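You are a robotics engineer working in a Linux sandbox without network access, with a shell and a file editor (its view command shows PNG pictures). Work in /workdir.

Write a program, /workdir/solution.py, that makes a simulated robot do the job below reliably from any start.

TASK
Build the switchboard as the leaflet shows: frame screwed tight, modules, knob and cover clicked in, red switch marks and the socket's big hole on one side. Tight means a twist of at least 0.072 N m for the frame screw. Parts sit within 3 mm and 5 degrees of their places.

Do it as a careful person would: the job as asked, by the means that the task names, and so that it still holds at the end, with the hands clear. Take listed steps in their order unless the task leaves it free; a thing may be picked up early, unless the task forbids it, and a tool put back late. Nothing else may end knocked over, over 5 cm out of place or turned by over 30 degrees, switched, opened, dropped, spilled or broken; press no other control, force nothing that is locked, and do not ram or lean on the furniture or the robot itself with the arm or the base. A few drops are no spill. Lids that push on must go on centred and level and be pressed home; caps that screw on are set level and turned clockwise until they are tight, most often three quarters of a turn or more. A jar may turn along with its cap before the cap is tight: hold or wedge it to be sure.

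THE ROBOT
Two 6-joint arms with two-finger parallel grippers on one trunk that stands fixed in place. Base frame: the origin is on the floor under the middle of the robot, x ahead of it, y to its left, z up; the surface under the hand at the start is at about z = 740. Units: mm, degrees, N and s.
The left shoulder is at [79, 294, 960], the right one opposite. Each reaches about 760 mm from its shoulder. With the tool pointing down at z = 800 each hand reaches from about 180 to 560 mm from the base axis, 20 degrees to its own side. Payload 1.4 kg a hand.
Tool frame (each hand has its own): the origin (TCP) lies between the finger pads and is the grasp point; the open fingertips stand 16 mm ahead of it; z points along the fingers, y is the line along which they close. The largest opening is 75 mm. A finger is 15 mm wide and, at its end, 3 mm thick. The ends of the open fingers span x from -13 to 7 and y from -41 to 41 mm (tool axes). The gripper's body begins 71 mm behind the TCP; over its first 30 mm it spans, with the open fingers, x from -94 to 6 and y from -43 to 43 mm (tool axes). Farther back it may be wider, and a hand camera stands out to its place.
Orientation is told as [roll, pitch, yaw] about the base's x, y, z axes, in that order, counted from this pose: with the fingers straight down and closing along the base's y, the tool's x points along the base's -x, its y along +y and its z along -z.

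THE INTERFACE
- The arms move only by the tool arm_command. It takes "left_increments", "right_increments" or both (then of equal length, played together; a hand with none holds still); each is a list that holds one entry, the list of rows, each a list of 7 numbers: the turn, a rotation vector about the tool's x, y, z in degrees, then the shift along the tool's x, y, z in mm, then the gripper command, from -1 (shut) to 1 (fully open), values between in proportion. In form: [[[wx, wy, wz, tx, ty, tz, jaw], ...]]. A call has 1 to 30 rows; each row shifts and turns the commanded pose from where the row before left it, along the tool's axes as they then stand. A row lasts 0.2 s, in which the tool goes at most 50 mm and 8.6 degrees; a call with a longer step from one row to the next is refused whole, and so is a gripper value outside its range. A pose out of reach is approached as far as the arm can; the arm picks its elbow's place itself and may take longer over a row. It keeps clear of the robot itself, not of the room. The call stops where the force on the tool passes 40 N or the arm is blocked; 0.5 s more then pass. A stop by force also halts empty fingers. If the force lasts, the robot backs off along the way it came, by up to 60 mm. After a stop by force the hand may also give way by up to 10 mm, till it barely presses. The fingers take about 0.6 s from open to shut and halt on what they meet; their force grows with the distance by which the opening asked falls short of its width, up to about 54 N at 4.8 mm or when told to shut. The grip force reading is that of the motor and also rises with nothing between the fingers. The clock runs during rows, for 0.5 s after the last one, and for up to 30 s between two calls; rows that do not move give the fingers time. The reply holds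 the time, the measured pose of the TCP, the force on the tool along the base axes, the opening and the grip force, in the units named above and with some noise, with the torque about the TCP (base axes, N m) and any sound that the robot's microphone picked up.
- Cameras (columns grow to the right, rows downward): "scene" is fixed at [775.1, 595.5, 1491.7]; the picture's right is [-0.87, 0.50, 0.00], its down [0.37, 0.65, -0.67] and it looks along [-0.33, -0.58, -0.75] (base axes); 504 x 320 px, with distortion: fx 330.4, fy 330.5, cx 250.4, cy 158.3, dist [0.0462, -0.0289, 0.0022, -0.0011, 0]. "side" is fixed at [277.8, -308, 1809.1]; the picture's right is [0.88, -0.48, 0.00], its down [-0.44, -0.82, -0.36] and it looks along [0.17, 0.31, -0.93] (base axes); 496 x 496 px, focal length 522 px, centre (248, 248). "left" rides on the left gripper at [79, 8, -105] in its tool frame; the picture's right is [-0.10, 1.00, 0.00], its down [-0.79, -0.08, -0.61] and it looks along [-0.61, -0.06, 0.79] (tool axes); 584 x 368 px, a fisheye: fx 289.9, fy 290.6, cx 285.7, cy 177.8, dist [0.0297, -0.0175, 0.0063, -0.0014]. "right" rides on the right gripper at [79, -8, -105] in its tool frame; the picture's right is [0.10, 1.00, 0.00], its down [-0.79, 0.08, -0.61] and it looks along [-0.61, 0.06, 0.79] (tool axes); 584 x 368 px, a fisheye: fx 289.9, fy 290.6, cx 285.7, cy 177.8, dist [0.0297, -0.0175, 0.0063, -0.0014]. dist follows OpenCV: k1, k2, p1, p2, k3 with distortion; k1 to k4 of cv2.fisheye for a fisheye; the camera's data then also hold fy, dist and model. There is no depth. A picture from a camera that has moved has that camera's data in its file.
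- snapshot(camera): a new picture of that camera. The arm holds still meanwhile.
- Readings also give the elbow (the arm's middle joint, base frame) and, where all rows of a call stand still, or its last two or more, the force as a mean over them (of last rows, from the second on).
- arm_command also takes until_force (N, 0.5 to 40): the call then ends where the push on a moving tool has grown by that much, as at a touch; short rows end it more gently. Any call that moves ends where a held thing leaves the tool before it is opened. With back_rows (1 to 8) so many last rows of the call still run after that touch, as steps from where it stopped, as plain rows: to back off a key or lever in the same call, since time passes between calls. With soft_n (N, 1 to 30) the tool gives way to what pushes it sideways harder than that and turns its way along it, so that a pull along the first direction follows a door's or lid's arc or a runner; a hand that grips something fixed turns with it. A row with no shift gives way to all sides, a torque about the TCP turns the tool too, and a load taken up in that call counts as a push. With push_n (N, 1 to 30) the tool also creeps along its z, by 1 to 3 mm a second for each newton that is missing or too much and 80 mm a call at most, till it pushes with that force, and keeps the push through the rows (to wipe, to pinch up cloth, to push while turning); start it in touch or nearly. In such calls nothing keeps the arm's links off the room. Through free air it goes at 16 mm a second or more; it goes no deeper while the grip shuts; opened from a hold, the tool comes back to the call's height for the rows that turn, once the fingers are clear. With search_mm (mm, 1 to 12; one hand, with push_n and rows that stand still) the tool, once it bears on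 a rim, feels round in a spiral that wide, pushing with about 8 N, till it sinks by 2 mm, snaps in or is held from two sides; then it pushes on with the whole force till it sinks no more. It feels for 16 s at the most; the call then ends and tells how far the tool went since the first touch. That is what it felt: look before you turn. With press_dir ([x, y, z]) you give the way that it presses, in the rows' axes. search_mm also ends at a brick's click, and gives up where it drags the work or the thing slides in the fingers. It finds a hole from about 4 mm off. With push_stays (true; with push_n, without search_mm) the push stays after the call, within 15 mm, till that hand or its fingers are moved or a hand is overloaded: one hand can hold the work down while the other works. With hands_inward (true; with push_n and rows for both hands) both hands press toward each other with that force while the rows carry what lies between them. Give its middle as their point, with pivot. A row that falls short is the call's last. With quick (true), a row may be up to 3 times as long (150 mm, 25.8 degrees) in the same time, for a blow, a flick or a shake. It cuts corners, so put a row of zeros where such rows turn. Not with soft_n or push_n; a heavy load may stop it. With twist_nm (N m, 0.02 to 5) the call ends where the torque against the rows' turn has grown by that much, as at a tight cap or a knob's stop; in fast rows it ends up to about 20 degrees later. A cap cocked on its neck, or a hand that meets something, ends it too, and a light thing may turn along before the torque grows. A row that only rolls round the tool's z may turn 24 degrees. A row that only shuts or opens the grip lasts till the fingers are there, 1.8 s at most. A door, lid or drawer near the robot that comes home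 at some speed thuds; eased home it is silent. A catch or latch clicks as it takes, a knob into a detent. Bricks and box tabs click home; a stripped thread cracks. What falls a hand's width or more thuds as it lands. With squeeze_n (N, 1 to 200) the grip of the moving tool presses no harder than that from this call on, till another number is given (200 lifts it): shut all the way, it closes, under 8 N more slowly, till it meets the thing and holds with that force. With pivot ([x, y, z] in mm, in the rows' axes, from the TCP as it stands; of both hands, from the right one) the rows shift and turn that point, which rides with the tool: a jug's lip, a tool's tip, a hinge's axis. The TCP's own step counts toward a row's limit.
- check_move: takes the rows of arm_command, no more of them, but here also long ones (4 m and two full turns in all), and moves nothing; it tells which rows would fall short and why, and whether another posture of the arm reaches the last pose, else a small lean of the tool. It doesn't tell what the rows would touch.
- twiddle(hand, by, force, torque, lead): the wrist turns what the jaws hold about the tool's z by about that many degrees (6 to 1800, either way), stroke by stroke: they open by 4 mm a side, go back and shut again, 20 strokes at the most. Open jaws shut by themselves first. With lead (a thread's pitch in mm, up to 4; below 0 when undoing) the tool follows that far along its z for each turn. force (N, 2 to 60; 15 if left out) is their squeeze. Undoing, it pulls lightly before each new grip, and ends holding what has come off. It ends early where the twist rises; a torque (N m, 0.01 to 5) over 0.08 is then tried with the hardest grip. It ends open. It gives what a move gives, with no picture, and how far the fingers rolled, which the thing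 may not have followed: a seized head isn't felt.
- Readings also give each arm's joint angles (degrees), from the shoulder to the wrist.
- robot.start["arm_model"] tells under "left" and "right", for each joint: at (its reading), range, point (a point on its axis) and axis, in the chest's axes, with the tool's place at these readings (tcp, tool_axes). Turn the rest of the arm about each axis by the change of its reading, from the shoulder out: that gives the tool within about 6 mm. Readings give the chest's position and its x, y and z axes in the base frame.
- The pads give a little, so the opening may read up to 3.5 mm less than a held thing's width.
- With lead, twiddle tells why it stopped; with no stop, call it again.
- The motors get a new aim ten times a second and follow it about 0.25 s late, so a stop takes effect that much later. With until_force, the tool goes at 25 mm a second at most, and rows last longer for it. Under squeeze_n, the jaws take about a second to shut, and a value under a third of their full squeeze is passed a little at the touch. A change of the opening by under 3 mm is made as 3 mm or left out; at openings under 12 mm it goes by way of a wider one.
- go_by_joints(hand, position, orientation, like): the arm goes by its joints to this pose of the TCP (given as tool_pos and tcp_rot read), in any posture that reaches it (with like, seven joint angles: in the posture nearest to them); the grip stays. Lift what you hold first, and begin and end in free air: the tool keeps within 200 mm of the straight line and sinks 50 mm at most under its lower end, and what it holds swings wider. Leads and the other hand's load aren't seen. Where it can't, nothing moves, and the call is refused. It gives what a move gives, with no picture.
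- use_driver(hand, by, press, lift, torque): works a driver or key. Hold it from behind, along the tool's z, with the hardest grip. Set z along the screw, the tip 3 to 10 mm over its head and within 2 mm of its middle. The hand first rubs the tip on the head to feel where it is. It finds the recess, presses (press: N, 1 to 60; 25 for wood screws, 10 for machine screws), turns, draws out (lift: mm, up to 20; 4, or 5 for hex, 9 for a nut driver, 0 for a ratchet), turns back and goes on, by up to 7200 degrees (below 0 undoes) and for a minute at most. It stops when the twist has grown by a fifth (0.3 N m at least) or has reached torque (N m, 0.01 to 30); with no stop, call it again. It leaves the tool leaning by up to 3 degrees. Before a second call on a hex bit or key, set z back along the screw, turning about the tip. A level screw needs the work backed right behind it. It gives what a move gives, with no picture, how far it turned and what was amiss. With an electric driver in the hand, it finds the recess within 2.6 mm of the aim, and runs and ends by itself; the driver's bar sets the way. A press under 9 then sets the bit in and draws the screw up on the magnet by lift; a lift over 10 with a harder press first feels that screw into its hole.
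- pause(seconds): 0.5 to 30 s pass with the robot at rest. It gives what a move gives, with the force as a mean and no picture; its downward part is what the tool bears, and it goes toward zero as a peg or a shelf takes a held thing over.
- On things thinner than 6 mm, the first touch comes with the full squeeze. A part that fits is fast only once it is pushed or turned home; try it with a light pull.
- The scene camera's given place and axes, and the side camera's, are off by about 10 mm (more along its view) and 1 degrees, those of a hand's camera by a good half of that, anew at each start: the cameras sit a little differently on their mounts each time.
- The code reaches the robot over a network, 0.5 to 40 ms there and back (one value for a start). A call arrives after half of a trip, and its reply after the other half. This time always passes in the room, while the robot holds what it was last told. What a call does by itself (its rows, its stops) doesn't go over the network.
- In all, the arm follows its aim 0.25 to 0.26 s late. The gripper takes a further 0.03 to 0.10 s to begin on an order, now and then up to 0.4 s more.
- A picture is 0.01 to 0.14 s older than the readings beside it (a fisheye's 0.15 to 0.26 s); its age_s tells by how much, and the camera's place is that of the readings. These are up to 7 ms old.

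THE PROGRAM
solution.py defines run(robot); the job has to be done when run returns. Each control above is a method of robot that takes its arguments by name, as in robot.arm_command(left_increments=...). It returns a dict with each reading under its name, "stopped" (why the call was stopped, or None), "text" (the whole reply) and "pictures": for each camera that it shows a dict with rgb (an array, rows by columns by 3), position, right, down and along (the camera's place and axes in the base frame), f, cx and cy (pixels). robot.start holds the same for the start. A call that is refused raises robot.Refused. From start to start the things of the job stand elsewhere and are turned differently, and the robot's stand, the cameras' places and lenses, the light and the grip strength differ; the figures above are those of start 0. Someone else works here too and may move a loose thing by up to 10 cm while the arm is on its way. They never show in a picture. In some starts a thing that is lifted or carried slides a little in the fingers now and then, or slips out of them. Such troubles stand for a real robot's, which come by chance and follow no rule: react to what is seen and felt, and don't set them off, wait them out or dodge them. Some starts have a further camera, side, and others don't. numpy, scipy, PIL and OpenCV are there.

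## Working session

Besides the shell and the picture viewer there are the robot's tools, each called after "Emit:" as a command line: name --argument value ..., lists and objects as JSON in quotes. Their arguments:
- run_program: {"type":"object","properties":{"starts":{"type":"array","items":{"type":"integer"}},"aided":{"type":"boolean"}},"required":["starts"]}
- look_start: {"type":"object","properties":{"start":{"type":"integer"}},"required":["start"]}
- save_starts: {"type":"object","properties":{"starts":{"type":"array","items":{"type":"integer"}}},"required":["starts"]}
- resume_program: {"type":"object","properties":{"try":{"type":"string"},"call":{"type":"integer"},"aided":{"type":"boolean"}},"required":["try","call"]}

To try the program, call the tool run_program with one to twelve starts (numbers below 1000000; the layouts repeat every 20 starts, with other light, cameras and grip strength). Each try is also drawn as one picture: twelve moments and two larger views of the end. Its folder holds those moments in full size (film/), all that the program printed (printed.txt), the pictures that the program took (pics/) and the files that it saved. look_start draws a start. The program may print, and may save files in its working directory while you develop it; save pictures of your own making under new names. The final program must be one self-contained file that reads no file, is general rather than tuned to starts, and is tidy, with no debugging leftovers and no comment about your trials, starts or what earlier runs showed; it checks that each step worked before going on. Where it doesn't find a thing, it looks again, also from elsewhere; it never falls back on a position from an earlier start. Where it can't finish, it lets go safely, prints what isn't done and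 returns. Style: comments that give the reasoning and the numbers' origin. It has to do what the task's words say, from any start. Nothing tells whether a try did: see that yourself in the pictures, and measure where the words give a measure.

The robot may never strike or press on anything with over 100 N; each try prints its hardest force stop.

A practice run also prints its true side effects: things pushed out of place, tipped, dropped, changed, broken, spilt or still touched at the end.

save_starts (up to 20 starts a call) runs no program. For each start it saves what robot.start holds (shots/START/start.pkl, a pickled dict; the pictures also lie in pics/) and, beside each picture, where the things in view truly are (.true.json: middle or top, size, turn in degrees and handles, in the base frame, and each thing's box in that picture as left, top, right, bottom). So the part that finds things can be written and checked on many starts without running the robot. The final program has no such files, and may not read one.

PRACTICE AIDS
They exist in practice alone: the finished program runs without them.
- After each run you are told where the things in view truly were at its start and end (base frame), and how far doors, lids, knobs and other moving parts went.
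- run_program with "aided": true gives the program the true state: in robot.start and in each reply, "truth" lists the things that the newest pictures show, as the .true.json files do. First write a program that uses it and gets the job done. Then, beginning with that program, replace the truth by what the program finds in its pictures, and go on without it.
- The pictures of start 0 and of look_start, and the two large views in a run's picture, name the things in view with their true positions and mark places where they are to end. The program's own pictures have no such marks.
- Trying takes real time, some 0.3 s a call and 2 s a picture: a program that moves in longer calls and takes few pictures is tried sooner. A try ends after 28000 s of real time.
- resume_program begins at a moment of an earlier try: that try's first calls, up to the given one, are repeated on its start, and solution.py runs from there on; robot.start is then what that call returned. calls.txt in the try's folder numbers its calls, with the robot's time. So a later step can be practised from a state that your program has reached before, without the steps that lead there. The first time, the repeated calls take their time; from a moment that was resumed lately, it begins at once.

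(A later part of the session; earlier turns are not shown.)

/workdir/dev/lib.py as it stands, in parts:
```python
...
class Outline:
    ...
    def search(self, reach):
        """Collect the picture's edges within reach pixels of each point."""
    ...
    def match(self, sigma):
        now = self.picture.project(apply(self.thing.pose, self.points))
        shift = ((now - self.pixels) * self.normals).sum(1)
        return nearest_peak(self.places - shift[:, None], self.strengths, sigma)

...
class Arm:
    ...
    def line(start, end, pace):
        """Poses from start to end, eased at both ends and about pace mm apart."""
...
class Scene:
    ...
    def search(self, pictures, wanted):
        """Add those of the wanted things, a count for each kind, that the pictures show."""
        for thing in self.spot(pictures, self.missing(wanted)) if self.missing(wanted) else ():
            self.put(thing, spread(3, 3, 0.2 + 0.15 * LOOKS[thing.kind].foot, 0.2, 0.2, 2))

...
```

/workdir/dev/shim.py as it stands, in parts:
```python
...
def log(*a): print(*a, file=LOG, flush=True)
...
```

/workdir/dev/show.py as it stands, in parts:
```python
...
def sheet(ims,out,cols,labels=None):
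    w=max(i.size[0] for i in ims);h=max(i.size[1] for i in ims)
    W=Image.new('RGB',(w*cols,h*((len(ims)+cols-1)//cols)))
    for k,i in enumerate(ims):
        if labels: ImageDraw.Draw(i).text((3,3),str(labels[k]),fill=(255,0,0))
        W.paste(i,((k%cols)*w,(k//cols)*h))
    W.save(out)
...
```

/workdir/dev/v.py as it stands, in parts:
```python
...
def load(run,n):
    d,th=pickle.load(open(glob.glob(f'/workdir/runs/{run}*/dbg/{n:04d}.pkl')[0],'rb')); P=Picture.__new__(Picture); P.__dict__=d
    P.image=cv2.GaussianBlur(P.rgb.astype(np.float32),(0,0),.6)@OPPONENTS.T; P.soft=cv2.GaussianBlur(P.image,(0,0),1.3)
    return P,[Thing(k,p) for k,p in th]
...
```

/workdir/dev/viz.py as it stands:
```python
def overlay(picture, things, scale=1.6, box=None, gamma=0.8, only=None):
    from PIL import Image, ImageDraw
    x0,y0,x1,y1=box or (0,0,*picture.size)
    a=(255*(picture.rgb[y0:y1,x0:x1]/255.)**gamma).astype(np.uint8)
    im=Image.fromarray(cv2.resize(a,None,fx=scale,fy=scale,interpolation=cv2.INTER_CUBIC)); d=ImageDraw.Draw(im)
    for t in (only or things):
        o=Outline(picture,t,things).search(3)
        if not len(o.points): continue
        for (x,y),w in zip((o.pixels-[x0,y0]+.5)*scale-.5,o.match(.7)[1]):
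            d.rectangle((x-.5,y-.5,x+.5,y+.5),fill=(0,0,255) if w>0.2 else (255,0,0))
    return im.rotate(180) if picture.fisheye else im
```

```bash
cd /workdir
cat > dev/lg.sh <<'EOF'
#!/bin/bash
# lg.sh RUN from to : compact log
awk -v a=$2 -v b=$3 '{ if ($1 ~ /^[0-9]+$/) n=$1; if (n>=a && n<=b) print }' /workdir/runs/$1/log.txt | sed -E 's/\] [a-z]{3}:[0-9].*/]/; s/ +/ /g; s/\[ /[/g; s/ \]/]/g; s/ Tz [-0-9.]+//; s/ tip//; s/\{.squeeze_n.: 200\}//' | cut -c1-${4:-170}
EOF
chmod +x dev/lg.sh; dev/lg.sh 022_start0 72 135
```

```text
72 LOOK right [0.1 0.2 -0.2 -0. -0. -0.]
CHECKPOINT frame 72
73 r 1 [465.4 -76.4 816.3] lag [1.4 0.9 3.7] F [0.3 0. -1.6] w 22.2 g 0.0 
74 r 9 [622.8 -301.9 822.] lag [0.4 -2.2 -2.] F [5. -1.3 -0.8] w 22.2 g 0.0 
75 r 1 [623.7 -303.2 820.1] lag [-0.5 -0.9 -4.8] F [1.4 0.3 1.] w 22.2 g 0.1 
76 r 3 [623. -303.4 806.7] lag [-0.5 -1.7 -4.4] F [6.4 0.2 -0.2] w 22.2 g 0.1 miss [-0.1 0.7 -0.4][0. 0.1 -0.] 
77 r 1 [623. -303.4 806.4] lag [-0.5 -1.7 -4.1] F [-2. -0.5 0.4] w 22.2 g 0.0 
78 LOOK right [-1.3 1.5 -1.3 -0.1 0.1 -0.1]
 moved screw [0.6 -0.8 -0.4 -0.1 -0.3 0.] [625.2 -305.3 747.2][0. -0.6 -4.] true [625.0, -305.0, 759.0] yaw -90.0 tilt 0 z [748.0, 770.0]
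79 r 6 [624. -305.5 782.6] lag [-1. -1.3 -5.] F [-9.6 0.1 1.2] w 22.2 g 0.1 miss [0.6 -0.3 0.9][0.1 0.2 -0.] 
80 r 1 [623.7 -305.4 781.3] lag [-0.6 -1.4 -3.7] F [-1.5 0.4 0.4] w 22.2 g 0.0 
81 LOOK right [-0.1 0.6 -0.3 -0. -0.1 -0.]
82 r 2 [624.1 -305.3 772.3] lag [-1.1 -1.2 -2.4] F [0.6 -0.1 0.3] w 22.2 g 0.0 miss [0.5 -0.2 -1.3][0.2 -0.1 0.1] 
83 r 1 [623. -305.2 769.3] lag [-0.6 -1.2 -3.9] F [0.5 -0.1 0.5] w 22.2 g 0.0 miss [-0.6 -0.1 1.6][0.1 -0.1 -0.] 
84 r 1 [622.8 -305. 764.8] lag [0.2 -1.3 -4.] F [-7.8 -0.4 0.8] w 22.2 g 0.0 miss [-0.8 0.1 0.1][0.1 -0.1 -0.] 
85 r 1 [622.4 -305.5 759.6] lag [1.2 -1. -1.] F [-7.8 -0.9 -0.6] w 22.2 g 0.1 miss [-1. -0.4 -3.1][-0.2 0.4 0.3] 
86 r 1 [623.1 -305.9 760.4] lag [1.6 -0.4 0.2] F [0. 0. -0.7] w 22.2 g 0.0 miss [-0.4 -0.6 -1.3][-0.2 0.2 -0.] 
87 r 3 [623.8 -305.8 761.4] lag [0.9 -0.4 -0.8] F [-3. 0. -0.2] w 7.8 g 54.2 
88 r 4 [621.5 -306.1 780.6] lag [2.2 0.2 5.7] F [0. -1.2 -1.] w 7.8 g 53.8 
89 r 1 [621.8 -305.6 781.] lag [1.9 -0.2 5.4] F [0.2 -0.3 -0.8] w 7.8 g 54.1 
90 LOOK right [-0. -0.4 0.1 -0.1 -0. -0.]
 held screw 0.61 dgrip [0.1 -0.1 -0. -0. 3.1 -0.] [623.9 -306.3 767.6][-0.3 2.7 -3.9] true [624.0, -306.0, 780.0] yaw -90.0 tilt 4 z [768.0, 791.0]
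91 r 2 [618.7 -305.1 824.4] lag [3.1 -0.9 8.8] F [0.5 -0.4 -2.4] w 7.8 g 53.5 
92 r 6 [467. -221.9 835.3] lag [-0.3 -0.2 1.4] F [6.5 0.4 -1.5] w 7.8 g 54.4 
93 r 2 [466.4 -222. 830.7] lag [0.2 -0.2 -0.5] F [1.9 0.3 2.3] w 7.8 g 53.7 miss [-0.5 0.1 1.9][0.1 -0.2 -0.1] 
94 r 1 [466.3 -221.8 830.7] lag [0.3 -0.4 -0.5] F [1.1 -0.1 1.] w 7.8 g 53.9 
95 LOOK right [-1.7 -0.5 -0.2 -0.1 -0.2 0.1]
 held screw 0.52 dgrip [0.1 0. 0. -0.1 0.6 -0.] [470.5 -222.8 818.7][0.1 0.3 -4.] true [469.0, -222.0, 831.0] yaw -90.0 tilt 5 z [819.0, 842.0]
96 r 4 [467.3 -222. 818.8] lag [-0.5 -0.6 -2.5] F [-0.4 -0.8 1.1] w 7.8 g 54.3 miss [0.7 0.3 2.][0. -0.2 -0.1] 
97 r 1 [467.3 -222.1 818.8] lag [-0.5 -0.5 -2.5] F [-0.2 0.2 1.1] w 7.8 g 53.9 
98 LOOK right [-0.3 -0. -0.4 -0. -0.1 0.]
 held screw 0.48 dgrip [0. 0. 0. -0.1 0.3 -0.] [470.3 -222.4 806.2][-0.1 0.3 -4.1] true [469.0, -222.0, 818.0] yaw -90.0 tilt 5 z [807.0, 830.0]
99 r 2 [466.6 -222.3 813.4] lag [-0.8 -0.4 -3.1] F [1.7 0.5 1.7] w 7.8 g 54.2 miss [0.3 -0. 0.6][-0. -0.1 -0.1] 
100 r 1 [465.3 -222.4 808.6] lag [0.2 -0.3 -1.5] F [0.1 0.4 1.3] w 7.8 g 54.3 miss [-1. -0.2 -1.7][-0. 0.2 -0.] 
101 r 1 [465. -222.7 806.7] lag [1.4 0.1 0.4] F [-1.7 -1.2 0.6] w 7.8 g 54.2 miss [-1.1 -0.5 -2.][-0.1 0.5 -0.1] 
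102 r 1 [467.5 -222. 808.] lag [0.3 -0.2 0.3] F [0.8 0.5 0.8] w 7.8 g 53.9 miss [1.1 0.3 0.2][0.1 -0.2 0.] 
103 r 1 [466.9 -222.9 806.8] lag [-0.3 0.5 0.3] F [2.1 0.5 0.1] w 7.8 g 53.5 miss [0.6 -0.6 0.][0. -0.3 -0.] 
104 r 1 [466.4 -222. 806.3] lag [-0.4 0.2 -0.1] F [-1.9 0.3 -0.1] w 7.8 g 53.8 miss [0. 0.3 0.5][0.1 -0.3 0.] 
105 r 1 [465.7 -221.9 805.7] lag [0.2 -0.1 -1.] F [-1.3 -1. 0.8] w 7.8 g 54.1 miss [-0.7 0.4 0.9][-0.2 -0.2 0.1] 
106 r 1 [465.4 -222.3 804.] lag [1.1 -0.1 -1.2] F [-2.8 0.3 0.6] w 7.8 g 53.9 miss [-0.9 -0.1 0.2][-0. 0.1 0.1] 
107 r 1 [466.2 -222.5 804.] lag [1.2 0.2 -2.5] F [-2.4 0.1 0.9] w 7.8 g 54.3 miss [-0.1 -0.3 1.2][-0. 0.1 -0.] 
108 r 1 [468.1 -221.9 803.9] lag [-0.6 -0.2 -4.5] F [-2.7 0.5 1.4] w 7.8 g 53.8 miss [1.8 0.5 2.1][-0. -0.1 -0.] 
109 r 1 [469.1 -222.2 804.] lag [-3.3 -0.2 -7.5] F [3.8 1.6 3.6] w 7.8 g 53.9 miss [2.6 0.2 3.1][0.1 -0.3 -0.1] 
110 r 4 [465.6 -222.8 818.3] lag [0.7 0.5 2.4] F [5.8 1.7 -1.4] w 7.8 g 53.8 
111 r 1 [466.8 -222. 817.6] lag [0.2 0.2 0.5] F [1.3 -0.5 0.4] w 7.8 g 53.9 miss [0.4 0.3 1.8][-0. -0.1 0.1] 
112 r 1 [466.7 -221.9 817.7] lag [0.3 0.1 0.4] F [0.6 0.4 0.2] w 7.8 g 54.3 
113 LOOK right [0. 0.2 -0.3 0. 0. 0.]
 held screw 0.52 dgrip [0. 0. 0. -0. 0. 0.] [469.3 -221.8 804.8][-0.1 0.1 -3.9] true [468.0, -221.0, 817.0] yaw -90.0 tilt 5 z [805.0, 828.0]
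114 r 2 [467.4 -222.6 815.2] lag [-0.7 0.4 -1.9] F [-5.2 -1.1 0.9] w 7.8 g 53.6 miss [1. -0.3 2.3][0.2 -0.3 -0.1] 
115 r 1 [466.2 -221. 811.8] lag [-0.6 -0.8 -3.1] F [-2.8 -0.6 1.] w 7.8 g 54.0 miss [-0.3 1.2 1.4][0.2 -0.2 0.1] 
116 r 1 [464.9 -222.4 806.2] lag [0.8 -0.7 -0.5] F [0.8 0.9 0.9] w 7.8 g 54.1 miss [-1.3 -0.2 -2.6][-0.1 0.4 -0.] 
117 r 1 [466.9 -222.4 807.2] lag [0.2 -0.5 0.1] F [0.6 0.3 0.7] w 7.8 g 54.3 miss [0.6 -0.2 -0.7][0.1 -0. -0.] 
118 r 1 [466.7 -222.2 806.8] lag [-0.2 -0.6 0.2] F [1. 0. -0.4] w 7.8 g 54.0 miss [0.4 0. -0.1][0.1 -0. -0.] 
119 r 1 [466.5 -222. 806.4] lag [-0.4 -0.8 -0.2] F [0.1 0.1 -0.7] w 7.8 g 53.5 miss [0.2 0.2 0.5][0.1 -0. 0.1] 
120 r 1 [466. -222.3 805.3] lag [-0.1 -0.7 -0.6] F [0.6 0.1 0.5] w 7.8 g 54.4 miss [-0.4 -0.1 0.4][0.1 -0.1 -0.] 
121 r 1 [466.1 -222.6 804.] lag [0.2 -0.4 -0.7] F [-0.5 0.4 0.9] w 7.8 g 54.3 miss [-0.1 -0.3 0.1][-0.1 0. -0.1] 
122 r 1 [466.5 -222.2 804.6] lag [-0.1 -0.4 -2.5] F [3.6 0.9 -0.8] w 7.8 g 53.9 miss [0.2 0. 1.7][-0. -0.1 0.3] 
123 r 1 [468.5 -221.9 804.] lag [-2.2 -0.6 -4.4] F [-0.4 0.4 1.3] w 7.8 g 53.9 miss [2. 0.4 2.1][0.1 -0.5 0.2] 
124 r 1 [468.5 -222. 803.8] lag [-4.4 -0.8 -7.2] F [-1.1 -0.7 3.7] w 7.8 g 53.8 miss [2.1 0.3 2.9][0.2 -0.5 0.1] 
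125 r 4 [464.7 -222.4 817.] lag [1.5 0.1 3.7] F [-0.3 -0.3 -1.3] w 7.8 g 53.9 
126 r 1 [466.1 -221.3 818.1] lag [1.6 -0.8 1.5] F [3.7 1.3 -0.7] w 7.8 g 53.5 miss [-0.3 1. 2.2][-0. 0. 0.1] 
127 r 1 [466.4 -221.7 818.1] lag [1.4 -0.4 1.4] F [0.8 -0.1 -0.1] w 7.8 g 53.8 
128 LOOK right [0.1 0.1 -0.1 -0. -0. -0.]
 held screw 0.48 dgrip [0. 0. 0. 0.1 -0. 0.] [469.4 -221.8 805.][0. 0.2 -4.] true [468.0, -221.0, 817.0] yaw -90.0 tilt 5 z [805.0, 828.0]
129 r 2 [469. -222.5 816.9] lag [-0.6 -0.1 -2.4] F [1.2 -0.4 1.4] w 7.8 g 53.9 miss [1.9 -0.2 3.9][0.3 -0.6 -0.2] 
130 r 2 [467.4 -221.7 810.4] lag [-1.1 -0.7 -2.4] F [0.2 0.1 0.9] w 7.8 g 53.9 miss [0.4 0.5 0.][0.2 -0.1 -0.] 
131 r 1 [467.5 -222.8 808.8] lag [-1.7 -0.2 -2.3] F [-1. 0.7 2.2] w 7.8 g 53.5 miss [0.6 -0.5 -0.1][-0. -0.2 -0.2] 
132 r 1 [466.5 -222.2 807.3] lag [-1.3 -0.3 -1.7] F [-1.3 -0.1 0.9] w 7.8 g 53.7 miss [-0.3 0.1 -0.6][-0.2 0.1 0.1] 
133 r 1 [466.6 -222.4 807.3] lag [-0.9 -0.2 -2.2] F [-0.3 -0.5 0.9] w 7.8 g 54.3 miss [-0.3 -0.1 0.4][-0.2 0.1 0.1] 
134 r 1 [467.3 -222.5 806.6] lag [-1.3 -0. -2.8] F [0.8 -0.2 0.9] w 7.8 g 53.9 miss [0.4 -0.2 0.7][-0.1 -0.1 0.] 
135 r 1 [466.8 -221.5 804.9] lag [-1.1 -0.7 -2.7] F [1. 0. 1.5] w 7.8 g 53.9 miss [-0.2 0.7 -0.1][-0.1 -0.1 0.1] 
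```

```bash
cd /workdir; cat dev/v.py | head -30; python3 dev/v.py 022_start0 4 3 box=230,110,340,220 90 98 113; cp m.png m1.png; python3 dev/v.py 022_start0 4 3 box=230,110,340,220 raw 90 98 113; python3 -c "
import cv2,numpy as np; cv2.imwrite('m.png',np.vstack([cv2.imread('m1.png'),cv2.imread('m.png')]))"
```

```text
"v.py RUN scale cols [box=x0,y0,x1,y1] [raw] n n n : overlays of the looks -> m.png"
import sys,pickle,glob; sys.path.insert(0,'/workdir/dev')
from lib import *; from show import sheet
exec(open('/workdir/dev/viz.py').read())
def load(run,n):
    d,th=pickle.load(open(glob.glob(f'/workdir/runs/{run}*/dbg/{n:04d}.pkl')[0],'rb')); P=Picture.__new__(Picture); P.__dict__=d
    P.image=cv2.GaussianBlur(P.rgb.astype(np.float32),(0,0),.6)@OPPONENTS.T; P.soft=cv2.GaussianBlur(P.image,(0,0),1.3)
    return P,[Thing(k,p) for k,p in th]
if __name__=='__main__':
    run,sc,cols,*a=sys.argv[1:]; box=None; raw=False; ims=[]; lab=[]
    for x in a:
        if x.startswith('box='):
            x0,y0,x1,y1=map(int,x[4:].split(',')); box=(584-x1,368-y1,584-x0,368-y0)   # given in the upright picture
        elif x in('raw','fit'): raw=x=='raw'
        elif ':' in x: run=x[:-1]
        else:
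            P,T=load(run,int(x)); ims.append(overlay(P,[] if raw else T,float(sc),box,0.7)); lab.append(x)
    sheet(ims,'/workdir/m.png',int(cols),lab)
```

View /workdir/m.png

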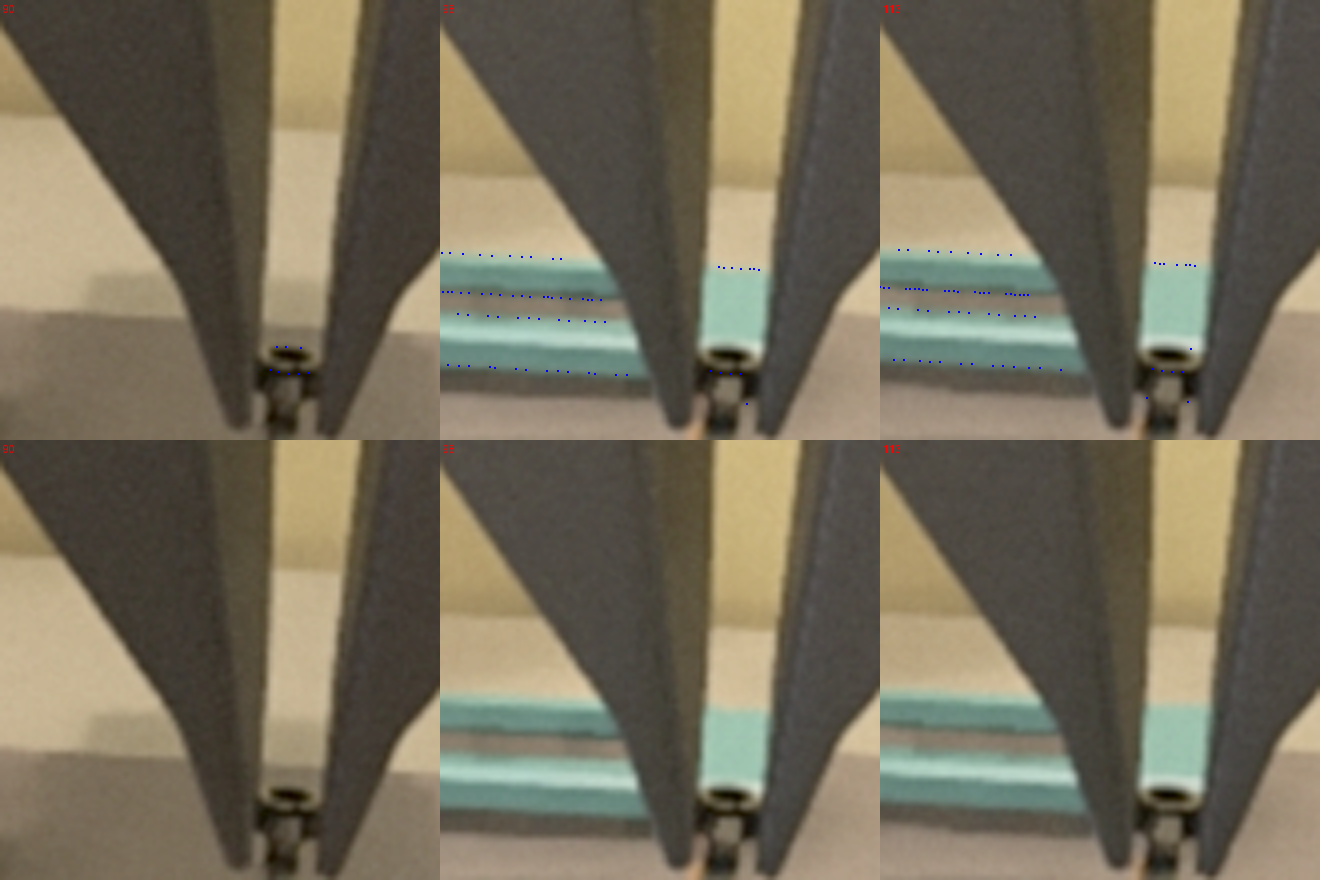

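```bash
cd /workdir; cat > dev/k2.py <<'EOF'
import pickle,numpy as np,sys,cv2
np.set_printoptions(precision=2,suppress=True,linewidth=200)
W=250;H=170; sheet=[]
for run in sys.argv[1:]:
    D=pickle.load(open(f'runs/{run}/data.pkl','rb'))
    for arm in ('right','left'):
        d=[x for x in D if x[1]==arm]
        A=np.array([x[2] for x in d]); Q=np.array([x[3] for x in d]); row=[]
        dq=np.diff(Q,axis=0); lag=(A-Q)[1:]; da=np.diff(A,axis=0)
        for j in range(6):
            im=np.full((H,W,3),255,np.uint8); cv2.line(im,(W//2,0),(W//2,H),(200,200,200)); cv2.line(im,(0,H//2),(W,H//2),(200,200,200)); cv2.rectangle(im,(0,0),(W-1,H-1),(0,0,0))
            for x,y,a in zip(dq[:,j],lag[:,j],da[:,j]):
                cv2.circle(im,(int(W/2+np.clip(x,-1.5,1.5)*80),int(H/2-np.clip(y,-1.4,1.4)*60)),1,(0,0,255) if a>0.02 else (255,0,0) if a<-0.02 else (0,160,0),-1)
            cv2.putText(im,f'{run[-2:]} {arm[0]} j{j}',(3,12),0,.4,(0,0,0)); row.append(im)
        sheet.append(np.hstack(row))
cv2.imwrite('m.png',np.vstack(sheet))
EOF
python3 dev/k2.py 022_start0 022_start2 022_start5
```

```text
(no output)
```

View /workdir/m.png

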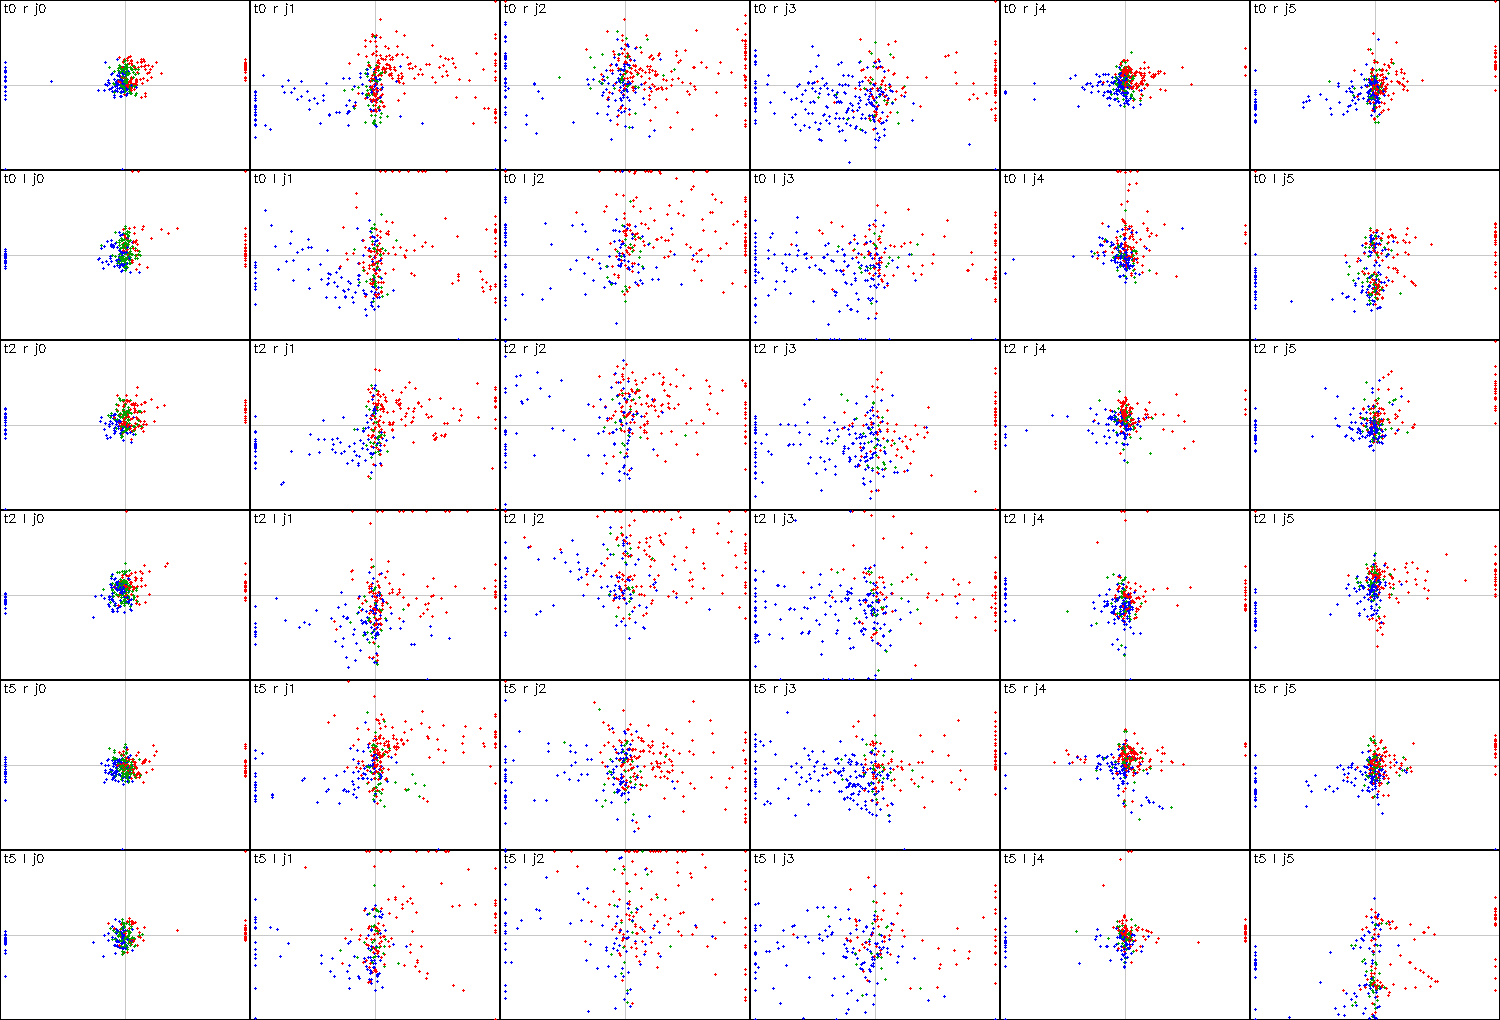

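```bash
cd /workdir; cat > dev/pk.py <<'EOF'
import re,sys,numpy as np
# per peck: tip positions around the rim level
for run,a,b in [('022_start0',98,192),('022_start0',192,251),('022_start2',72,132),('022_start2',132,191),('022_start5',72,147),('022_start5',147,221)]:
    print(run,a); seq=[]
    for l in open(f'runs/{run}/log.txt'):
        m=re.match(r'(\d+) ',l)
        if m: n=int(m[1])
        if not a<n<=b: continue
        if 'held screw' in l: held=re.sub(r'\s+',' ',l[l.index(']')+1:]).strip()
        m=re.search(r'tip \[(.*?)\] lag \[(.*?)\]',l)
        if m:
            t=np.array(m[1].split(),float)
            if t[0]<500 and t[2]<807 and 'miss' in l: seq.append('%.1f/%.1f/%.1f'%(t[0]-466,t[1]-(-222.5 if t[1]<0 else 72.5),t[2]-804))
            elif seq and t[2]>812: print('   ',' '.join(seq[-7:])); seq=[]
    print('   ',held)
EOF
python3 dev/pk.py
```

```text
022_start0 98
    0.9/-0.4/2.8 0.4/0.5/2.3 -0.3/0.6/1.7 -0.6/0.2/0.0 0.2/0.0/0.0 2.1/0.6/-0.1 3.1/0.3/0.0
    0.7/0.3/2.8 0.5/0.5/2.4 0.0/0.2/1.3 0.1/-0.1/0.0 0.5/0.3/0.6 2.5/0.6/0.0 2.5/0.5/-0.2
    1.3/0.0/2.6 0.8/1.0/0.9 0.9/0.5/-0.1 1.1/-0.3/0.0 2.0/1.3/-0.1 2.4/0.5/0.0
    -2.0/0.0/2.9 -0.1/0.8/2.5 -0.5/-0.2/0.8 -0.9/0.2/0.1 0.2/0.4/-0.1 0.5/1.1/0.0 1.1/1.7/-0.1
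    -0.4/1.1/1.4 0.7/1.3/1.3 -0.5/-0.1/0.2 0.4/1.4/0.2 2.9/1.7/0.7 2.4/1.6/-0.4
    0.0/-0.3/0.3 0.9/-0.6/0.0 0.6/-0.1/-2.0 1.3/0.3/-2.3 1.0/-0.5/-4.9 0.3/0.6/-6.1 0.6/-0.6/-8.5
    [ 471. -221.8 804.8][ 0. -0.2 -4. ] true [469.0, -221.0, 817.0] yaw -89.0 tilt 3 z [805.0, 828.0]
022_start0 192
    3.3/-0.3/0.8 2.7/0.0/1.0 3.6/0.5/0.8 3.6/-0.5/-0.7 3.2/0.0/-0.2 3.5/0.2/0.1 3.9/0.8/-0.7
    2.3/-0.5/-4.6 2.8/0.1/-0.7 4.2/0.0/0.2 3.5/0.2/-1.3 3.8/0.0/-4.6 2.6/0.4/-8.2 3.1/-0.1/-8.4
    [470.6 74. 807.6][ 0. -0. -4.] true [470.0, 74.0, 819.0] yaw -90.0 tilt 1 z [808.0, 830.0]
022_start2 72
    2.3/0.0/2.5 2.5/-0.8/2.2 5.1/0.8/2.3 4.9/0.6/1.4 4.7/1.6/1.7 5.2/0.8/1.2
    4.2/0.3/1.9 3.4/0.5/1.0 2.1/1.1/-0.9 3.0/0.3/-2.3 3.6/0.5/-3.0 3.5/0.5/-4.3 3.2/0.4/-7.3
    [ 469.3 -222.2 804.3][-0.1 0.5 2.4] true [469.0, -222.0, 816.0] yaw -90.0 tilt 2 z [805.0, 828.0]
022_start2 132
    2.2/0.0/1.8 1.8/0.3/1.8 2.3/-0.5/0.8 2.8/1.7/2.4 2.2/1.7/1.5 2.4/1.6/1.2
    1.8/1.5/1.4 2.6/0.1/1.1 2.1/0.3/0.9 1.7/0.4/-1.9 0.7/0.2/-5.6 1.7/-1.0/-8.2 2.4/0.5/-8.5
    [469.1 73.8 804. ][-0. -0.1 2.5] true [470.0, 75.0, 815.0] yaw -90.0 tilt 4 z [804.0, 826.0]
022_start5 72
    4.6/0.6/1.9 3.7/0.3/-0.3 3.8/0.0/-0.2 3.9/0.4/-2.0 4.5/1.0/-3.8 4.8/-0.1/-4.9
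    [ 470. -221.6 804.5][0. 0.2 0.1] true [470.0, -221.0, 816.0] yaw -90.0 tilt 4 z [804.0, 827.0]
022_start5 147
    2.3/0.0/1.1 2.1/0.8/1.1 2.1/0.8/1.0 2.9/-0.5/1.3 1.9/2.1/2.4 3.0/1.8/0.7 3.3/1.6/0.6
    2.3/0.3/1.3 1.8/0.2/1.4 2.7/1.0/0.9 3.1/0.6/0.4 3.0/1.3/0.9 2.4/1.7/0.7 1.9/1.2/0.2
    3.2/0.6/0.7 3.5/0.3/0.7 1.6/0.3/-0.3 2.3/-0.7/-3.7 1.9/0.4/-5.1 3.6/0.0/-7.8 3.2/0.4/-8.0
    [468.9 73.1 802.8][-0.3 0.1 -0. ] true [469.0, 74.0, 814.0] yaw -89.0 tilt 5 z [803.0, 826.0]
```

```bash
cd /workdir; dev/lg.sh 022_start0 660 707 150
```

```text
660 l 1 [455.5 265.7 768.1] lag [3.7 -0.1 1.7] F [-3.6 0.3 -0.6] w 42.2 g 0.1 miss [-1.5 0.4 -1.5][-0. 0.4 0.1] 
661 l 3 [455.8 266.1 768.1] lag [3.4 -0.4 1.6] F [-2. 0. 0.1] w 23.2 g 53.7 
662 l 3 [451.4 266.5 787.] lag [4.2 -0.5 6.4] F [-0.3 -0.6 -2.1] w 23.2 g 53.8 
663 l 1 [451.4 266.5 786.9] lag [4.1 -0.4 6.5] F [1. -0.6 -1.5] w 23.2 g 53.8 
664 LOOK left [0.1 -0.1 0.2 0. 0. 0.]
 held indicator 0.85 dgrip [0.1 -0.1 -0.1 -0.3 -0.2 0.2] [454.9 266.5 766.6][0. 0.5 0.7] true [456.0, 266.0, 783.0] yaw -90.0 tilt 1 z [766.0, 800.0]
665 l 2 [445.9 266.7 834.2] lag [5.2 -0.4 6.5] F [2. 0. -2.1] w 23.2 g 53.9 
666 l 8 [468.2 26.9 844.5] lag [-2.1 -1.6 -0.8] F [8.8 -5.5 1.3] w 23.2 g 54.3 
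667 l 2 [464.9 26.4 833.6] lag [-1. -2.2 1.6] F [-7.8 5.6 -2.] w 23.2 g 54.0 miss [-1.2 0.6 -2.2][0.3 0.4 0.2] 
668 l 1 [464.9 26.3 833.8] lag [-1. -2.1 1.4] F [-0.3 0.5 -0.2] w 23.2 g 53.8 
669 LOOK left [-0.8 1. 0.2 -0. -0.1 -0.]
 held indicator 0.89 dgrip [-0. 0. -0.1 -0. 0.1 -0.] [469.4 27.5 813.5][0.3 0.4 0.2] true [469.0, 28.0, 831.0] yaw -90.0 tilt 1 z [814.0, 848.0]
670 l 2 [468.5 24.5 827.1] lag [-3.2 -1.1 -2.] F [2.3 -1.6 0.9] w 23.2 g 54.1 miss [2.2 -0.9 3.3][-0.1 -0.3 0.] 
671 l 1 [468.5 24.4 827.1] lag [-3.2 -0.9 -2.] F [1.8 -1.9 1.1] w 23.2 g 54.0 
672 LOOK left [-0. 0.1 -0.1 0. -0. -0.]
 held indicator 0.85 dgrip [-0.1 -0. 0. -0.1 0.1 -0.] [472.3 24.5 807.][-0.2 -0.2 0.] true [471.0, 26.0, 824.0] yaw -90.0 tilt 0 z [808.0, 841.0]
673 l 2 [464.3 26.6 814.5] lag [-1.4 -1.9 3.6] F [6.1 -4.1 1.4] w 23.2 g 54.3 miss [-1.9 0.8 -5.4][0.2 0.4 -0.] 
674 l 1 [465.9 25.3 817.8] lag [-1. -1.6 3.1] F [8.8 -5.9 0.1] w 23.2 g 53.7 miss [-0.4 -0.3 0.5][0. -0. 0.] 
675 l 1 [466.3 25.4 816.1] lag [-1. -1.3 2.9] F [2.3 -1.8 0.4] w 23.2 g 54.6 miss [0. -0.2 0.2][-0.1 -0. 0.] 
676 l 1 [465.2 25.8 814.] lag [0. -1.5 3.7] F [-2.9 3.3 0.3] w 23.2 g 53.7 miss [-1. 0.1 -0.8][-0. 0.1 -0.1] 
677 l 1 [465.6 26.3 814.2] lag [0.6 -2.1 3.4] F [-0.8 1.9 0.1] w 23.2 g 53.5 miss [-0.7 0.6 0.4][-0. 0.1 0.] 
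678 l 1 [468.1 24.7 816.3] lag [-1. -1.2 -0.3] F [-3.8 3.8 -0.3] w 23.2 g 54.1 miss [1.7 -0.7 3.4][-0.3 -0.4 0.] 
679 l 2 [466.9 25.3 812.4] lag [-1.5 -0.8 -0.9] F [2.7 -0.9 0.3] w 23.2 g 54.5 miss [0.6 -0.3 0.6][0.1 -0.2 -0.1] 
680 l 1 [466.1 26.2 810.6] lag [-1.4 -1.3 -0.6] F [-5.2 3.5 -0.8] w 23.2 g 53.8 miss [-0.2 0.4 -0.3][0.3 0.1 -0.] 
681 l 1 [466.9 24.8 810.] lag [-1.9 -0.4 -0.8] F [2.6 -1.4 1.4] w 23.2 g 53.9 miss [0.6 -0.9 0.2][0.1 -0.2 -0.1] 
682 l 1 [467.2 25.8 806.1] lag [-2.7 -0.6 1.8] F [4. -3.1 0.1] w 23.2 g 54.0 miss [0.8 0.3 -2.8][-0.1 -0.3 0.] 
683 l 1 [466.8 25.9 807.] lag [-3.2 -0.8 2.6] F [-2.1 1.4 -2.] w 23.2 g 54.1 miss [0.5 0.3 -0.8][0. -0.2 0.1] 
684 l 1 [466.7 25.6 807.1] lag [-3.6 -0.8 1.6] F [0. 0.3 -0.6] w 23.2 g 53.6 miss [0.4 -0. 0.9][0. -0.2 0.] 
685 l 1 [466.7 25.7 806.9] lag [-4. -0.8 -0.8] F [-2.9 1.2 -0.1] w 23.2 g 53.9 miss [0.4 0.1 2.3][0. -0.1 0.] 
686 l 1 [466.9 25.4 805.8] lag [-4.6 -0.5 -3.7] F [0.8 0.6 1.3] w 23.2 g 53.8 miss [0.6 -0.2 2.9][0. -0. 0.] 
687 l 1 [466.6 25.1 806.1] lag [-4.3 -0.2 -1.3] F [-2.3 1.4 -1.4] w 23.2 g 54.0 
688 l 3 [465.6 25.9 806.] lag [-3.4 -1. -1.1] F [-3.1 1.5 0.4] w 34.2 g 0.0 
689 l 4 [465.9 26.6 828.5] lag [-0.5 -0.7 2.7] F [4.7 -4.4 -1.] w 34.2 g 0.1 
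690 l 1 [465.8 26.6 828.2] lag [-0.3 -0.6 3.] F [-1.2 0.5 0.1] w 34.2 g 0.0 
691 LOOK left [0.4 -0.5 0.1 0. -0. 0.]
 moved indicator [-0.4 0.1 13.2 -0.1 -1.6 0.] [469.9 25.8 786.9][-0. -1.6 -0.] true [472.0, 26.0, 803.0] yaw -90.0 tilt 7 z [784.0, 823.0]
692 l 1 [469.9 26.1 826.3] lag [-0.1 -0.4 1.9] F [2. -1.7 1.2] w 0.0 g 38.9 
693 l 2 [469.5 25.3 819.5] lag [0.3 -0.1 2.4] F [4.8 -3.6 1.2] w 0.0 g 38.6 miss [-0.4 -0.3 -0.6][-0.1 0.2 0.4] 
694 l 1 [469.4 25.3 819.4] lag [0.4 -0.1 2.6] F [3.7 -3.2 1.] w 0.0 g 38.3 
695 LOOK left [0. -0.2 0.1 -0. 0. 0.]
696 l 2 [469.9 25.4 817.8] lag [0.4 0. -1.3] F [1.9 -1.6 3.2] w 0.0 g 38.7 miss [0. -0.2 3.8][-0.3 0.2 -0.] 
697 l 2 [469.3 24.9 816.9] lag [1.2 0.7 -5.7] F [5.8 -4.6 3.9] w 0.0 g 38.7 miss [-0.6 -0.7 4.4][-0.4 -0. -0.2] 
698 l 2 [468.8 25.2 815.7] lag [2.4 1. -10.4] F [-7. 4.3 4.] w 0.0 g 38.9 miss [-1.2 -0.4 4.7][-0.4 -0.1 -0.2] 
699 l 9 [464.5 26.7 807.5] lag [-3.9 8.4 -29.9] F [-4.3 2.5 8.3] w 0.0 g 38.7 
700 l 7 [464.3 26.2 805.6] lag [-10.3 14.4 -47.9] F [-4.3 2.3 13.2] w 0.0 g 38.5 
701 l 7 [464. 26.1 804.] lag [-18.5 21.5 -66.] F [-3.1 1.4 18.9] w 0.0 g 38.7 
702 l 7 [463.7 25.8 802.1] lag [-27.3 29.2 -83.1] F [-3.6 1.5 23.8] w 0.0 g 38.7 
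703 l 7 [461.4 27.1 796.1] lag [-34.6 35.8 -95.2] F [-0.7 -1.2 28.7] w 0.0 g 38.8 
704 l 10 [471.8 26. 808.5] lag [-0.3 0.4 -3.4] F [5.8 -5.3 1.3] w 0.0 g 38.6 
705 l 4 [470.4 27.3 827.2] lag [1.1 -1.3 6.6] F [-7.8 5.6 -3.] w 0.0 g 39.0 
706 l 1 [471. 27. 828.2] lag [0.6 -1. 5.5] F [-0.1 0.7 -1.1] w 0.0 g 38.6 
707 LOOK left [0.3 -0.4 0.1 -0. -0. 0.1]
RESULT indicator False
CHECKPOINT m1 707
```

```bash
cd /workdir; for x in "022_start0 622 648" "022_start2 506 531" "022_start2 583 605" "022_start5 514 536" "022_start5 572 595"; do echo == $x; dev/lg.sh $x 130 | grep -v "^[0-9]* LOOK" | sed -E 's/ miss.*//; s/ g [0-9.]+//' | tail -n 21 | grep -vE "CHECK"; done | cut -c1-125
```

```text
== 022_start0 622 648
629 l 3 [465.7 52.3 807.3] lag [-1.4 -0.5 -0.6] F [-3.5 1.9 -0.7] w 34.0 
630 l 4 [464.7 52.6 827.6] lag [0.8 -0.4 4.9] F [-3.1 2. -0.9] w 34.0 
631 l 1 [464.8 52.6 827.7] lag [0.7 -0.3 4.8] F [-1.7 0.7 -0.5] w 34.0 
633 l 1 [470.2 52.7 826.2] lag [-0.6 -2.2 2.8] F [6.3 -3.7 -0.3] w 0.0 
634 l 2 [469.9 49.4 820.5] lag [-0.7 -0.9 3.] F [3.4 -2.3 0.7] w 0.0
635 l 1 [469.9 49.4 820.6] lag [-0.7 -0.9 2.9] F [2.7 -1.7 0.6] w 0.0 
637 l 2 [470.5 49.8 818.2] lag [-1.2 -0.1 -0.6] F [2. -1.2 1.8] w 0.0
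638 l 2 [472.6 49.5 817.4] lag [-3.6 1. -5.2] F [-2.2 2.6 3.] w 0.0
639 l 2 [472.8 49. 816.8] lag [-6.3 2.5 -10.7] F [4. -2.3 5.4] w 0.0
640 l 9 [468.2 51.2 809.2] lag [-13.9 9.1 -29.4] F [2. -0.9 9.] w 0.0 
641 l 7 [467.9 50.8 807.] lag [-21.4 15.3 -46.] F [-0.7 0.6 13.1] w 0.0 
642 l 7 [467.3 50.8 804.2] lag [-30.1 22.2 -61.6] F [-2.1 2.6 17.7] w 0.0 
643 TEXT heard: snap
643 l 7 [468. 51. 798.1] lag [-40.3 28.5 -73.3] F [1. 0.2 22.8] w 0.0 
644 l 7 [466.6 51.9 795.3] lag [-49.7 35.1 -87.4] F [-2.1 1.6 28.] w 0.0 
645 l 10 [467.4 53.8 806.8] lag [-1.3 -2.1 0.3] F [3.4 -2.7 -0.1] w 0.0 
646 l 4 [466.6 55.3 825.4] lag [0.6 -1.5 6.6] F [-5.2 2.4 -1.9] w 0.0 
647 l 1 [466.6 55.1 825.6] lag [0.6 -1.3 6.4] F [-0.8 -0.6 -1.] w 0.0 
 moved fuse [0.1 -0. -1.6 -0.1 0.8 0.] [470.2 50.6 772.1][-0.1 0.7 0.] true [471.0, 52.0, 789.0] yaw -90.0 tilt 0 z [772.0, 8
RESULT fuse False
== 022_start2 506 531
513 l 4 [465.7 50.6 827.9] lag [0.4 0.3 3.5] F [-8.2 5.6 -2.3] w 34.2 
514 l 1 [467. 51.3 829.3] lag [-0.9 -0.4 2.2] F [-1.6 1.2 -0.3] w 34.2 
 moved screw [-0.9 0.2 -0. 0. 0.1 0.1] [469.8 73.4 773.8][0.3 0.4 2.3] true [470.0, 74.0, 785.0] yaw -81.0 tilt 0 z [774.0, 7
516 l 1 [470.3 49.4 827.1] lag [-0.3 0.6 1.7] F [11. -5.5 1.3] w 0.0 
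517 l 2 [469.6 49.6 820.7] lag [0.1 0.9 1.7] F [5.4 -2.6 3.3] w 0.0
518 l 1 [470.2 50.5 820.9] lag [-0.5 0. 1.5] F [4. -2.6 1.] w 0.0 
520 l 2 [470. 50.4 819.] lag [-0.3 -0.5 -2.8] F [1.6 -1.8 1.4] w 0.0
521 l 2 [469.8 50.2 818.2] lag [-0. -0.8 -7.7] F [2.5 -1.7 3.5] w 0.0
522 l 2 [469.9 50.3 817.7] lag [0.3 -1.2 -13.7] F [-3.1 1.4 4.7] w 0.0
523 l 9 [465.3 51.8 809.] lag [-7. 5.5 -31.6] F [-2.5 1.8 9.1] w 0.0 
524 l 7 [465.1 51.7 807.7] lag [-13.6 10.9 -49.3] F [1. -0.6 15.9] w 0.0 
525 l 7 [465.1 51.9 806.4] lag [-22.6 17.1 -66.6] F [0.4 -1.1 20.8] w 0.0 
526 TEXT heard: snap
526 l 7 [464.6 52.6 799.5] lag [-32.1 23.4 -77.8] F [-0.2 0.7 25.4] w 0.0 
527 l 7 [463.1 53.7 794.7] lag [-39.4 28.1 -90.4] F [-0.6 1.1 29.] w 0.0 
528 l 10 [468.3 50.1 805.5] lag [1.5 -0.8 -1.3] F [-4.1 3.1 -0.4] w 0.0 
529 l 4 [467.3 50.3 825.4] lag [0.8 -0.1 5.1] F [-7.5 4.8 -2.5] w 0.0 
530 l 1 [467.6 51.3 825.7] lag [0.5 -1.1 4.9] F [-0.5 0.2 -1.6] w 0.0 
 moved fuse [0.6 -0.4 -1.4 0.1 0.4 -0.1] [470.4 49.7 772.3][0.2 0.3 -0.1] true [471.0, 50.0, 789.0] yaw -90.0 tilt 0 z [772.0
RESULT fuse False
== 022_start2 583 605
586 l 3 [465. 24. 805.1] lag [-3.5 0. -1.2] F [-1.4 0.9 -0.7] w 34.4 
587 l 4 [465.8 25.1 827.6] lag [-0.8 -1. 2.5] F [4.6 -3.9 1.] w 34.4 
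588 l 1 [465.8 25.1 827.4] lag [-0.8 -1. 2.7] F [2.1 -2.4 -0.3] w 34.4 
 moved indicator [-0.3 0.1 12. 0.1 0.3 -0.1] [470.3 24.9 785.7][0.1 0.4 -0.1] true [470.0, 25.0, 803.0] yaw -90.0 tilt 0 z [7
590 l 1 [471.4 27.7 824.5] lag [-1.4 -2.8 3.5] F [4.1 -1.8 0.8] w 0.0 
591 l 2 [471.4 25.3 822.1] lag [-2.6 -3.2 1.4] F [10.1 -6.5 0.8] w 0.0
592 l 1 [470.4 25.4 820.8] lag [-1.7 -3.2 2.7] F [3.3 -1.7 0.3] w 0.0 
594 l 2 [471.3 23.8 818.5] lag [-2.6 -2.1 -1.9] F [3. -1.2 1.3] w 0.0
595 l 2 [472.8 23.2 817.6] lag [-4.9 -0.5 -7.] F [3. -2.1 4.] w 0.0
596 l 2 [473.7 22.5 817.] lag [-8.3 1.8 -13.] F [2.8 -2.5 4.4] w 0.0
597 l 9 [469.4 25.4 808.7] lag [-20.3 10. -33.2] F [-1.2 1.3 8.3] w 0.0 
598 l 7 [469.1 25.6 807.3] lag [-30.8 17.2 -51.5] F [0.8 -0.2 13.8] w 0.0 
599 l 7 [468.3 25.4 805.4] lag [-42.3 25.8 -68.5] F [1. -1.4 20.] w 0.0 
600 TEXT heard: snap
600 l 7 [467.6 26.7 798.4] lag [-54.7 33.5 -79.3] F [0.3 -1.1 23.9] w 0.0 
601 l 7 [465.7 28. 792.7] lag [-64.4 39.8 -90.7] F [-0.6 1.1 28.3] w 0.0 
602 l 11 [467. 26.5 805.] lag [-2.2 -1.9 -0.9] F [2.5 -2.1 2.1] w 0.0 
603 l 4 [466.5 27.3 824.4] lag [0.3 -0.6 5.6] F [-5.6 5.4 -1.1] w 0.0 
604 l 1 [467.1 28.5 824.8] lag [-0.4 -1.8 5.2] F [0.4 0.1 -0.8] w 0.0 
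RESULT indicator False
== 022_start5 514 536
517 l 1 [467.4 50.2 806.5] lag [-3.3 0.8 -1.8] F [6.2 -4.1 1.1] w 23.0 
518 l 3 [465.1 51.3 804.9] lag [-1.1 -0.3 -0.2] F [0.5 0. -0.2] w 34.3 
519 l 4 [464.8 52.3 825.8] lag [0.2 -0.9 4.1] F [1.6 -1.3 -1.] w 34.3 
520 l 1 [464.8 52.3 825.6] lag [0.3 -0.9 4.3] F [-1.5 0. -0.9] w 34.3 
522 l 1 [469.9 49.9 830.9] lag [-0.2 0.3 -2.1] F [-2.2 0.5 -0.5] w 0.0 
523 l 3 [471.8 49.2 823.4] lag [-2.2 1.2 -4.7] F [-5.8 2.8 -0.1] w 0.0
524 l 1 [471.4 49.1 822.9] lag [-1.9 1.4 -4.2] F [-0.3 0.2 -0.1] w 0.0 
526 l 2 [470.9 48.3 819.5] lag [-3. 3.4 -8.8] F [4.3 -3.1 4.1] w 0.0
527 l 2 [471.3 48.5 818.3] lag [-4.4 5. -13.7] F [6.9 -4.9 5.3] w 0.0
528 l 9 [466.1 50.1 810.3] lag [-11.7 12. -32.3] F [-2.6 -0.2 8.8] w 0.0 
529 l 7 [465.6 49.9 809.2] lag [-18.5 17.6 -50.1] F [-2.3 1.3 13.6] w 0.0 
530 l 7 [465.4 50. 807.5] lag [-27.6 24.2 -66.9] F [1. -1. 20.3] w 0.0 
531 TEXT heard: snap
531 l 7 [464.8 51. 801.4] lag [-37.6 30.4 -78.5] F [-1. -0.3 23.4] w 0.0 
532 l 7 [463.8 51.9 795.6] lag [-45.2 35.5 -90.] F [0.4 -1.7 28.6] w 0.0 
533 l 10 [467.1 52.4 808.2] lag [-0.6 1.5 -3.6] F [-4.1 1.7 -0.3] w 0.0 
534 l 4 [466.6 53. 827.7] lag [0.3 -0.6 5.5] F [-6.6 4.1 -2.] w 0.0 
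535 l 1 [466.7 52.2 828.3] lag [0.2 0.2 4.9] F [-1.5 0.2 -1.1] w 0.0 
 moved fuse [0.1 -0.2 -1.7 -0.1 0.5 0.] [469.7 50.2 772.1][-0.2 0.4 0.] true [470.0, 51.0, 789.0] yaw -90.0 tilt 0 z [772.0, 
RESULT fuse False
== 022_start5 572 595
576 l 3 [465.2 23. 803.5] lag [-4.5 3.1 -0.5] F [2.8 -1.6 0.7] w 34.3 
577 l 4 [467.1 21.7 828.4] lag [-1.9 1.3 0.1] F [-3.3 2.6 -3.3] w 34.3 
578 l 1 [467.1 21.7 828.1] lag [-1.9 1.3 0.4] F [-3.7 1. -0.6] w 34.3 
 moved indicator [-0.3 0.3 12. 0. -2.3 0.1] [469.5 25.4 785.9][-0.1 -2.3 0.1] true [471.0, 27.0, 802.0] yaw -90.0 tilt 6 z [7
580 l 1 [471. 24.7 825.9] lag [-1.4 0.7 2.2] F [3.4 -4.2 0.3] w 0.0 
581 l 2 [470.4 25.7 821.3] lag [-2. 0.2 1.1] F [5.3 -3.3 0.8] w 0.0
582 l 1 [469.8 26. 820.8] lag [-1.4 -0.1 1.6] F [3.2 -1.6 1.1] w 0.0 
584 l 2 [470.3 25.6 820.1] lag [-1.8 -0.5 -4.3] F [1.6 -1.1 1.5] w 0.0
585 l 2 [471. 25. 818.2] lag [-2.9 -0.3 -9.9] F [0.8 0. 2.6] w 0.0
586 l 2 [470.8 24.5 817.7] lag [-3.9 0.4 -16.4] F [-2.5 1.1 4.3] w 0.0
587 l 9 [465.8 25.2 808.4] lag [-15. 10.5 -35.7] F [-1.9 1.2 9.7] w 0.0 
588 l 7 [465.8 26.1 806.8] lag [-25.7 17. -53.7] F [-2.6 1.7 15.4] w 0.0 
589 l 7 [465.3 25.8 805.6] lag [-36.7 25.1 -71.6] F [0.2 0.3 20.6] w 0.0 
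590 l 7 [463.6 27.5 802.1] lag [-48. 32. -86.1] F [-2.3 0.7 25.7] w 0.0 
591 TEXT heard: snap
591 l 7 [462.6 28.2 793.3] lag [-58.7 39.4 -94.3] F [1.4 -1.5 30.1] w 0.0 
592 l 11 [468.5 25.2 805.4] lag [-1.9 -0.1 -4.2] F [-3.2 2.3 0.8] w 0.0 
593 l 4 [468. 24.8 825.6] lag [0.3 0.6 4.7] F [-3.2 1.6 -1.1] w 0.0 
594 l 1 [468.3 24.8 825.9] lag [0.1 0.6 4.4] F [-0.6 0.3 -1.2] w 0.0 
RESULT indicator False
```

```bash
cd /workdir; python3 dev/v.py 022_start0 3 3 box=210,130,370,290 raw 672 691 707 022_start2: 589 593 605
```

```text
(no output)
```

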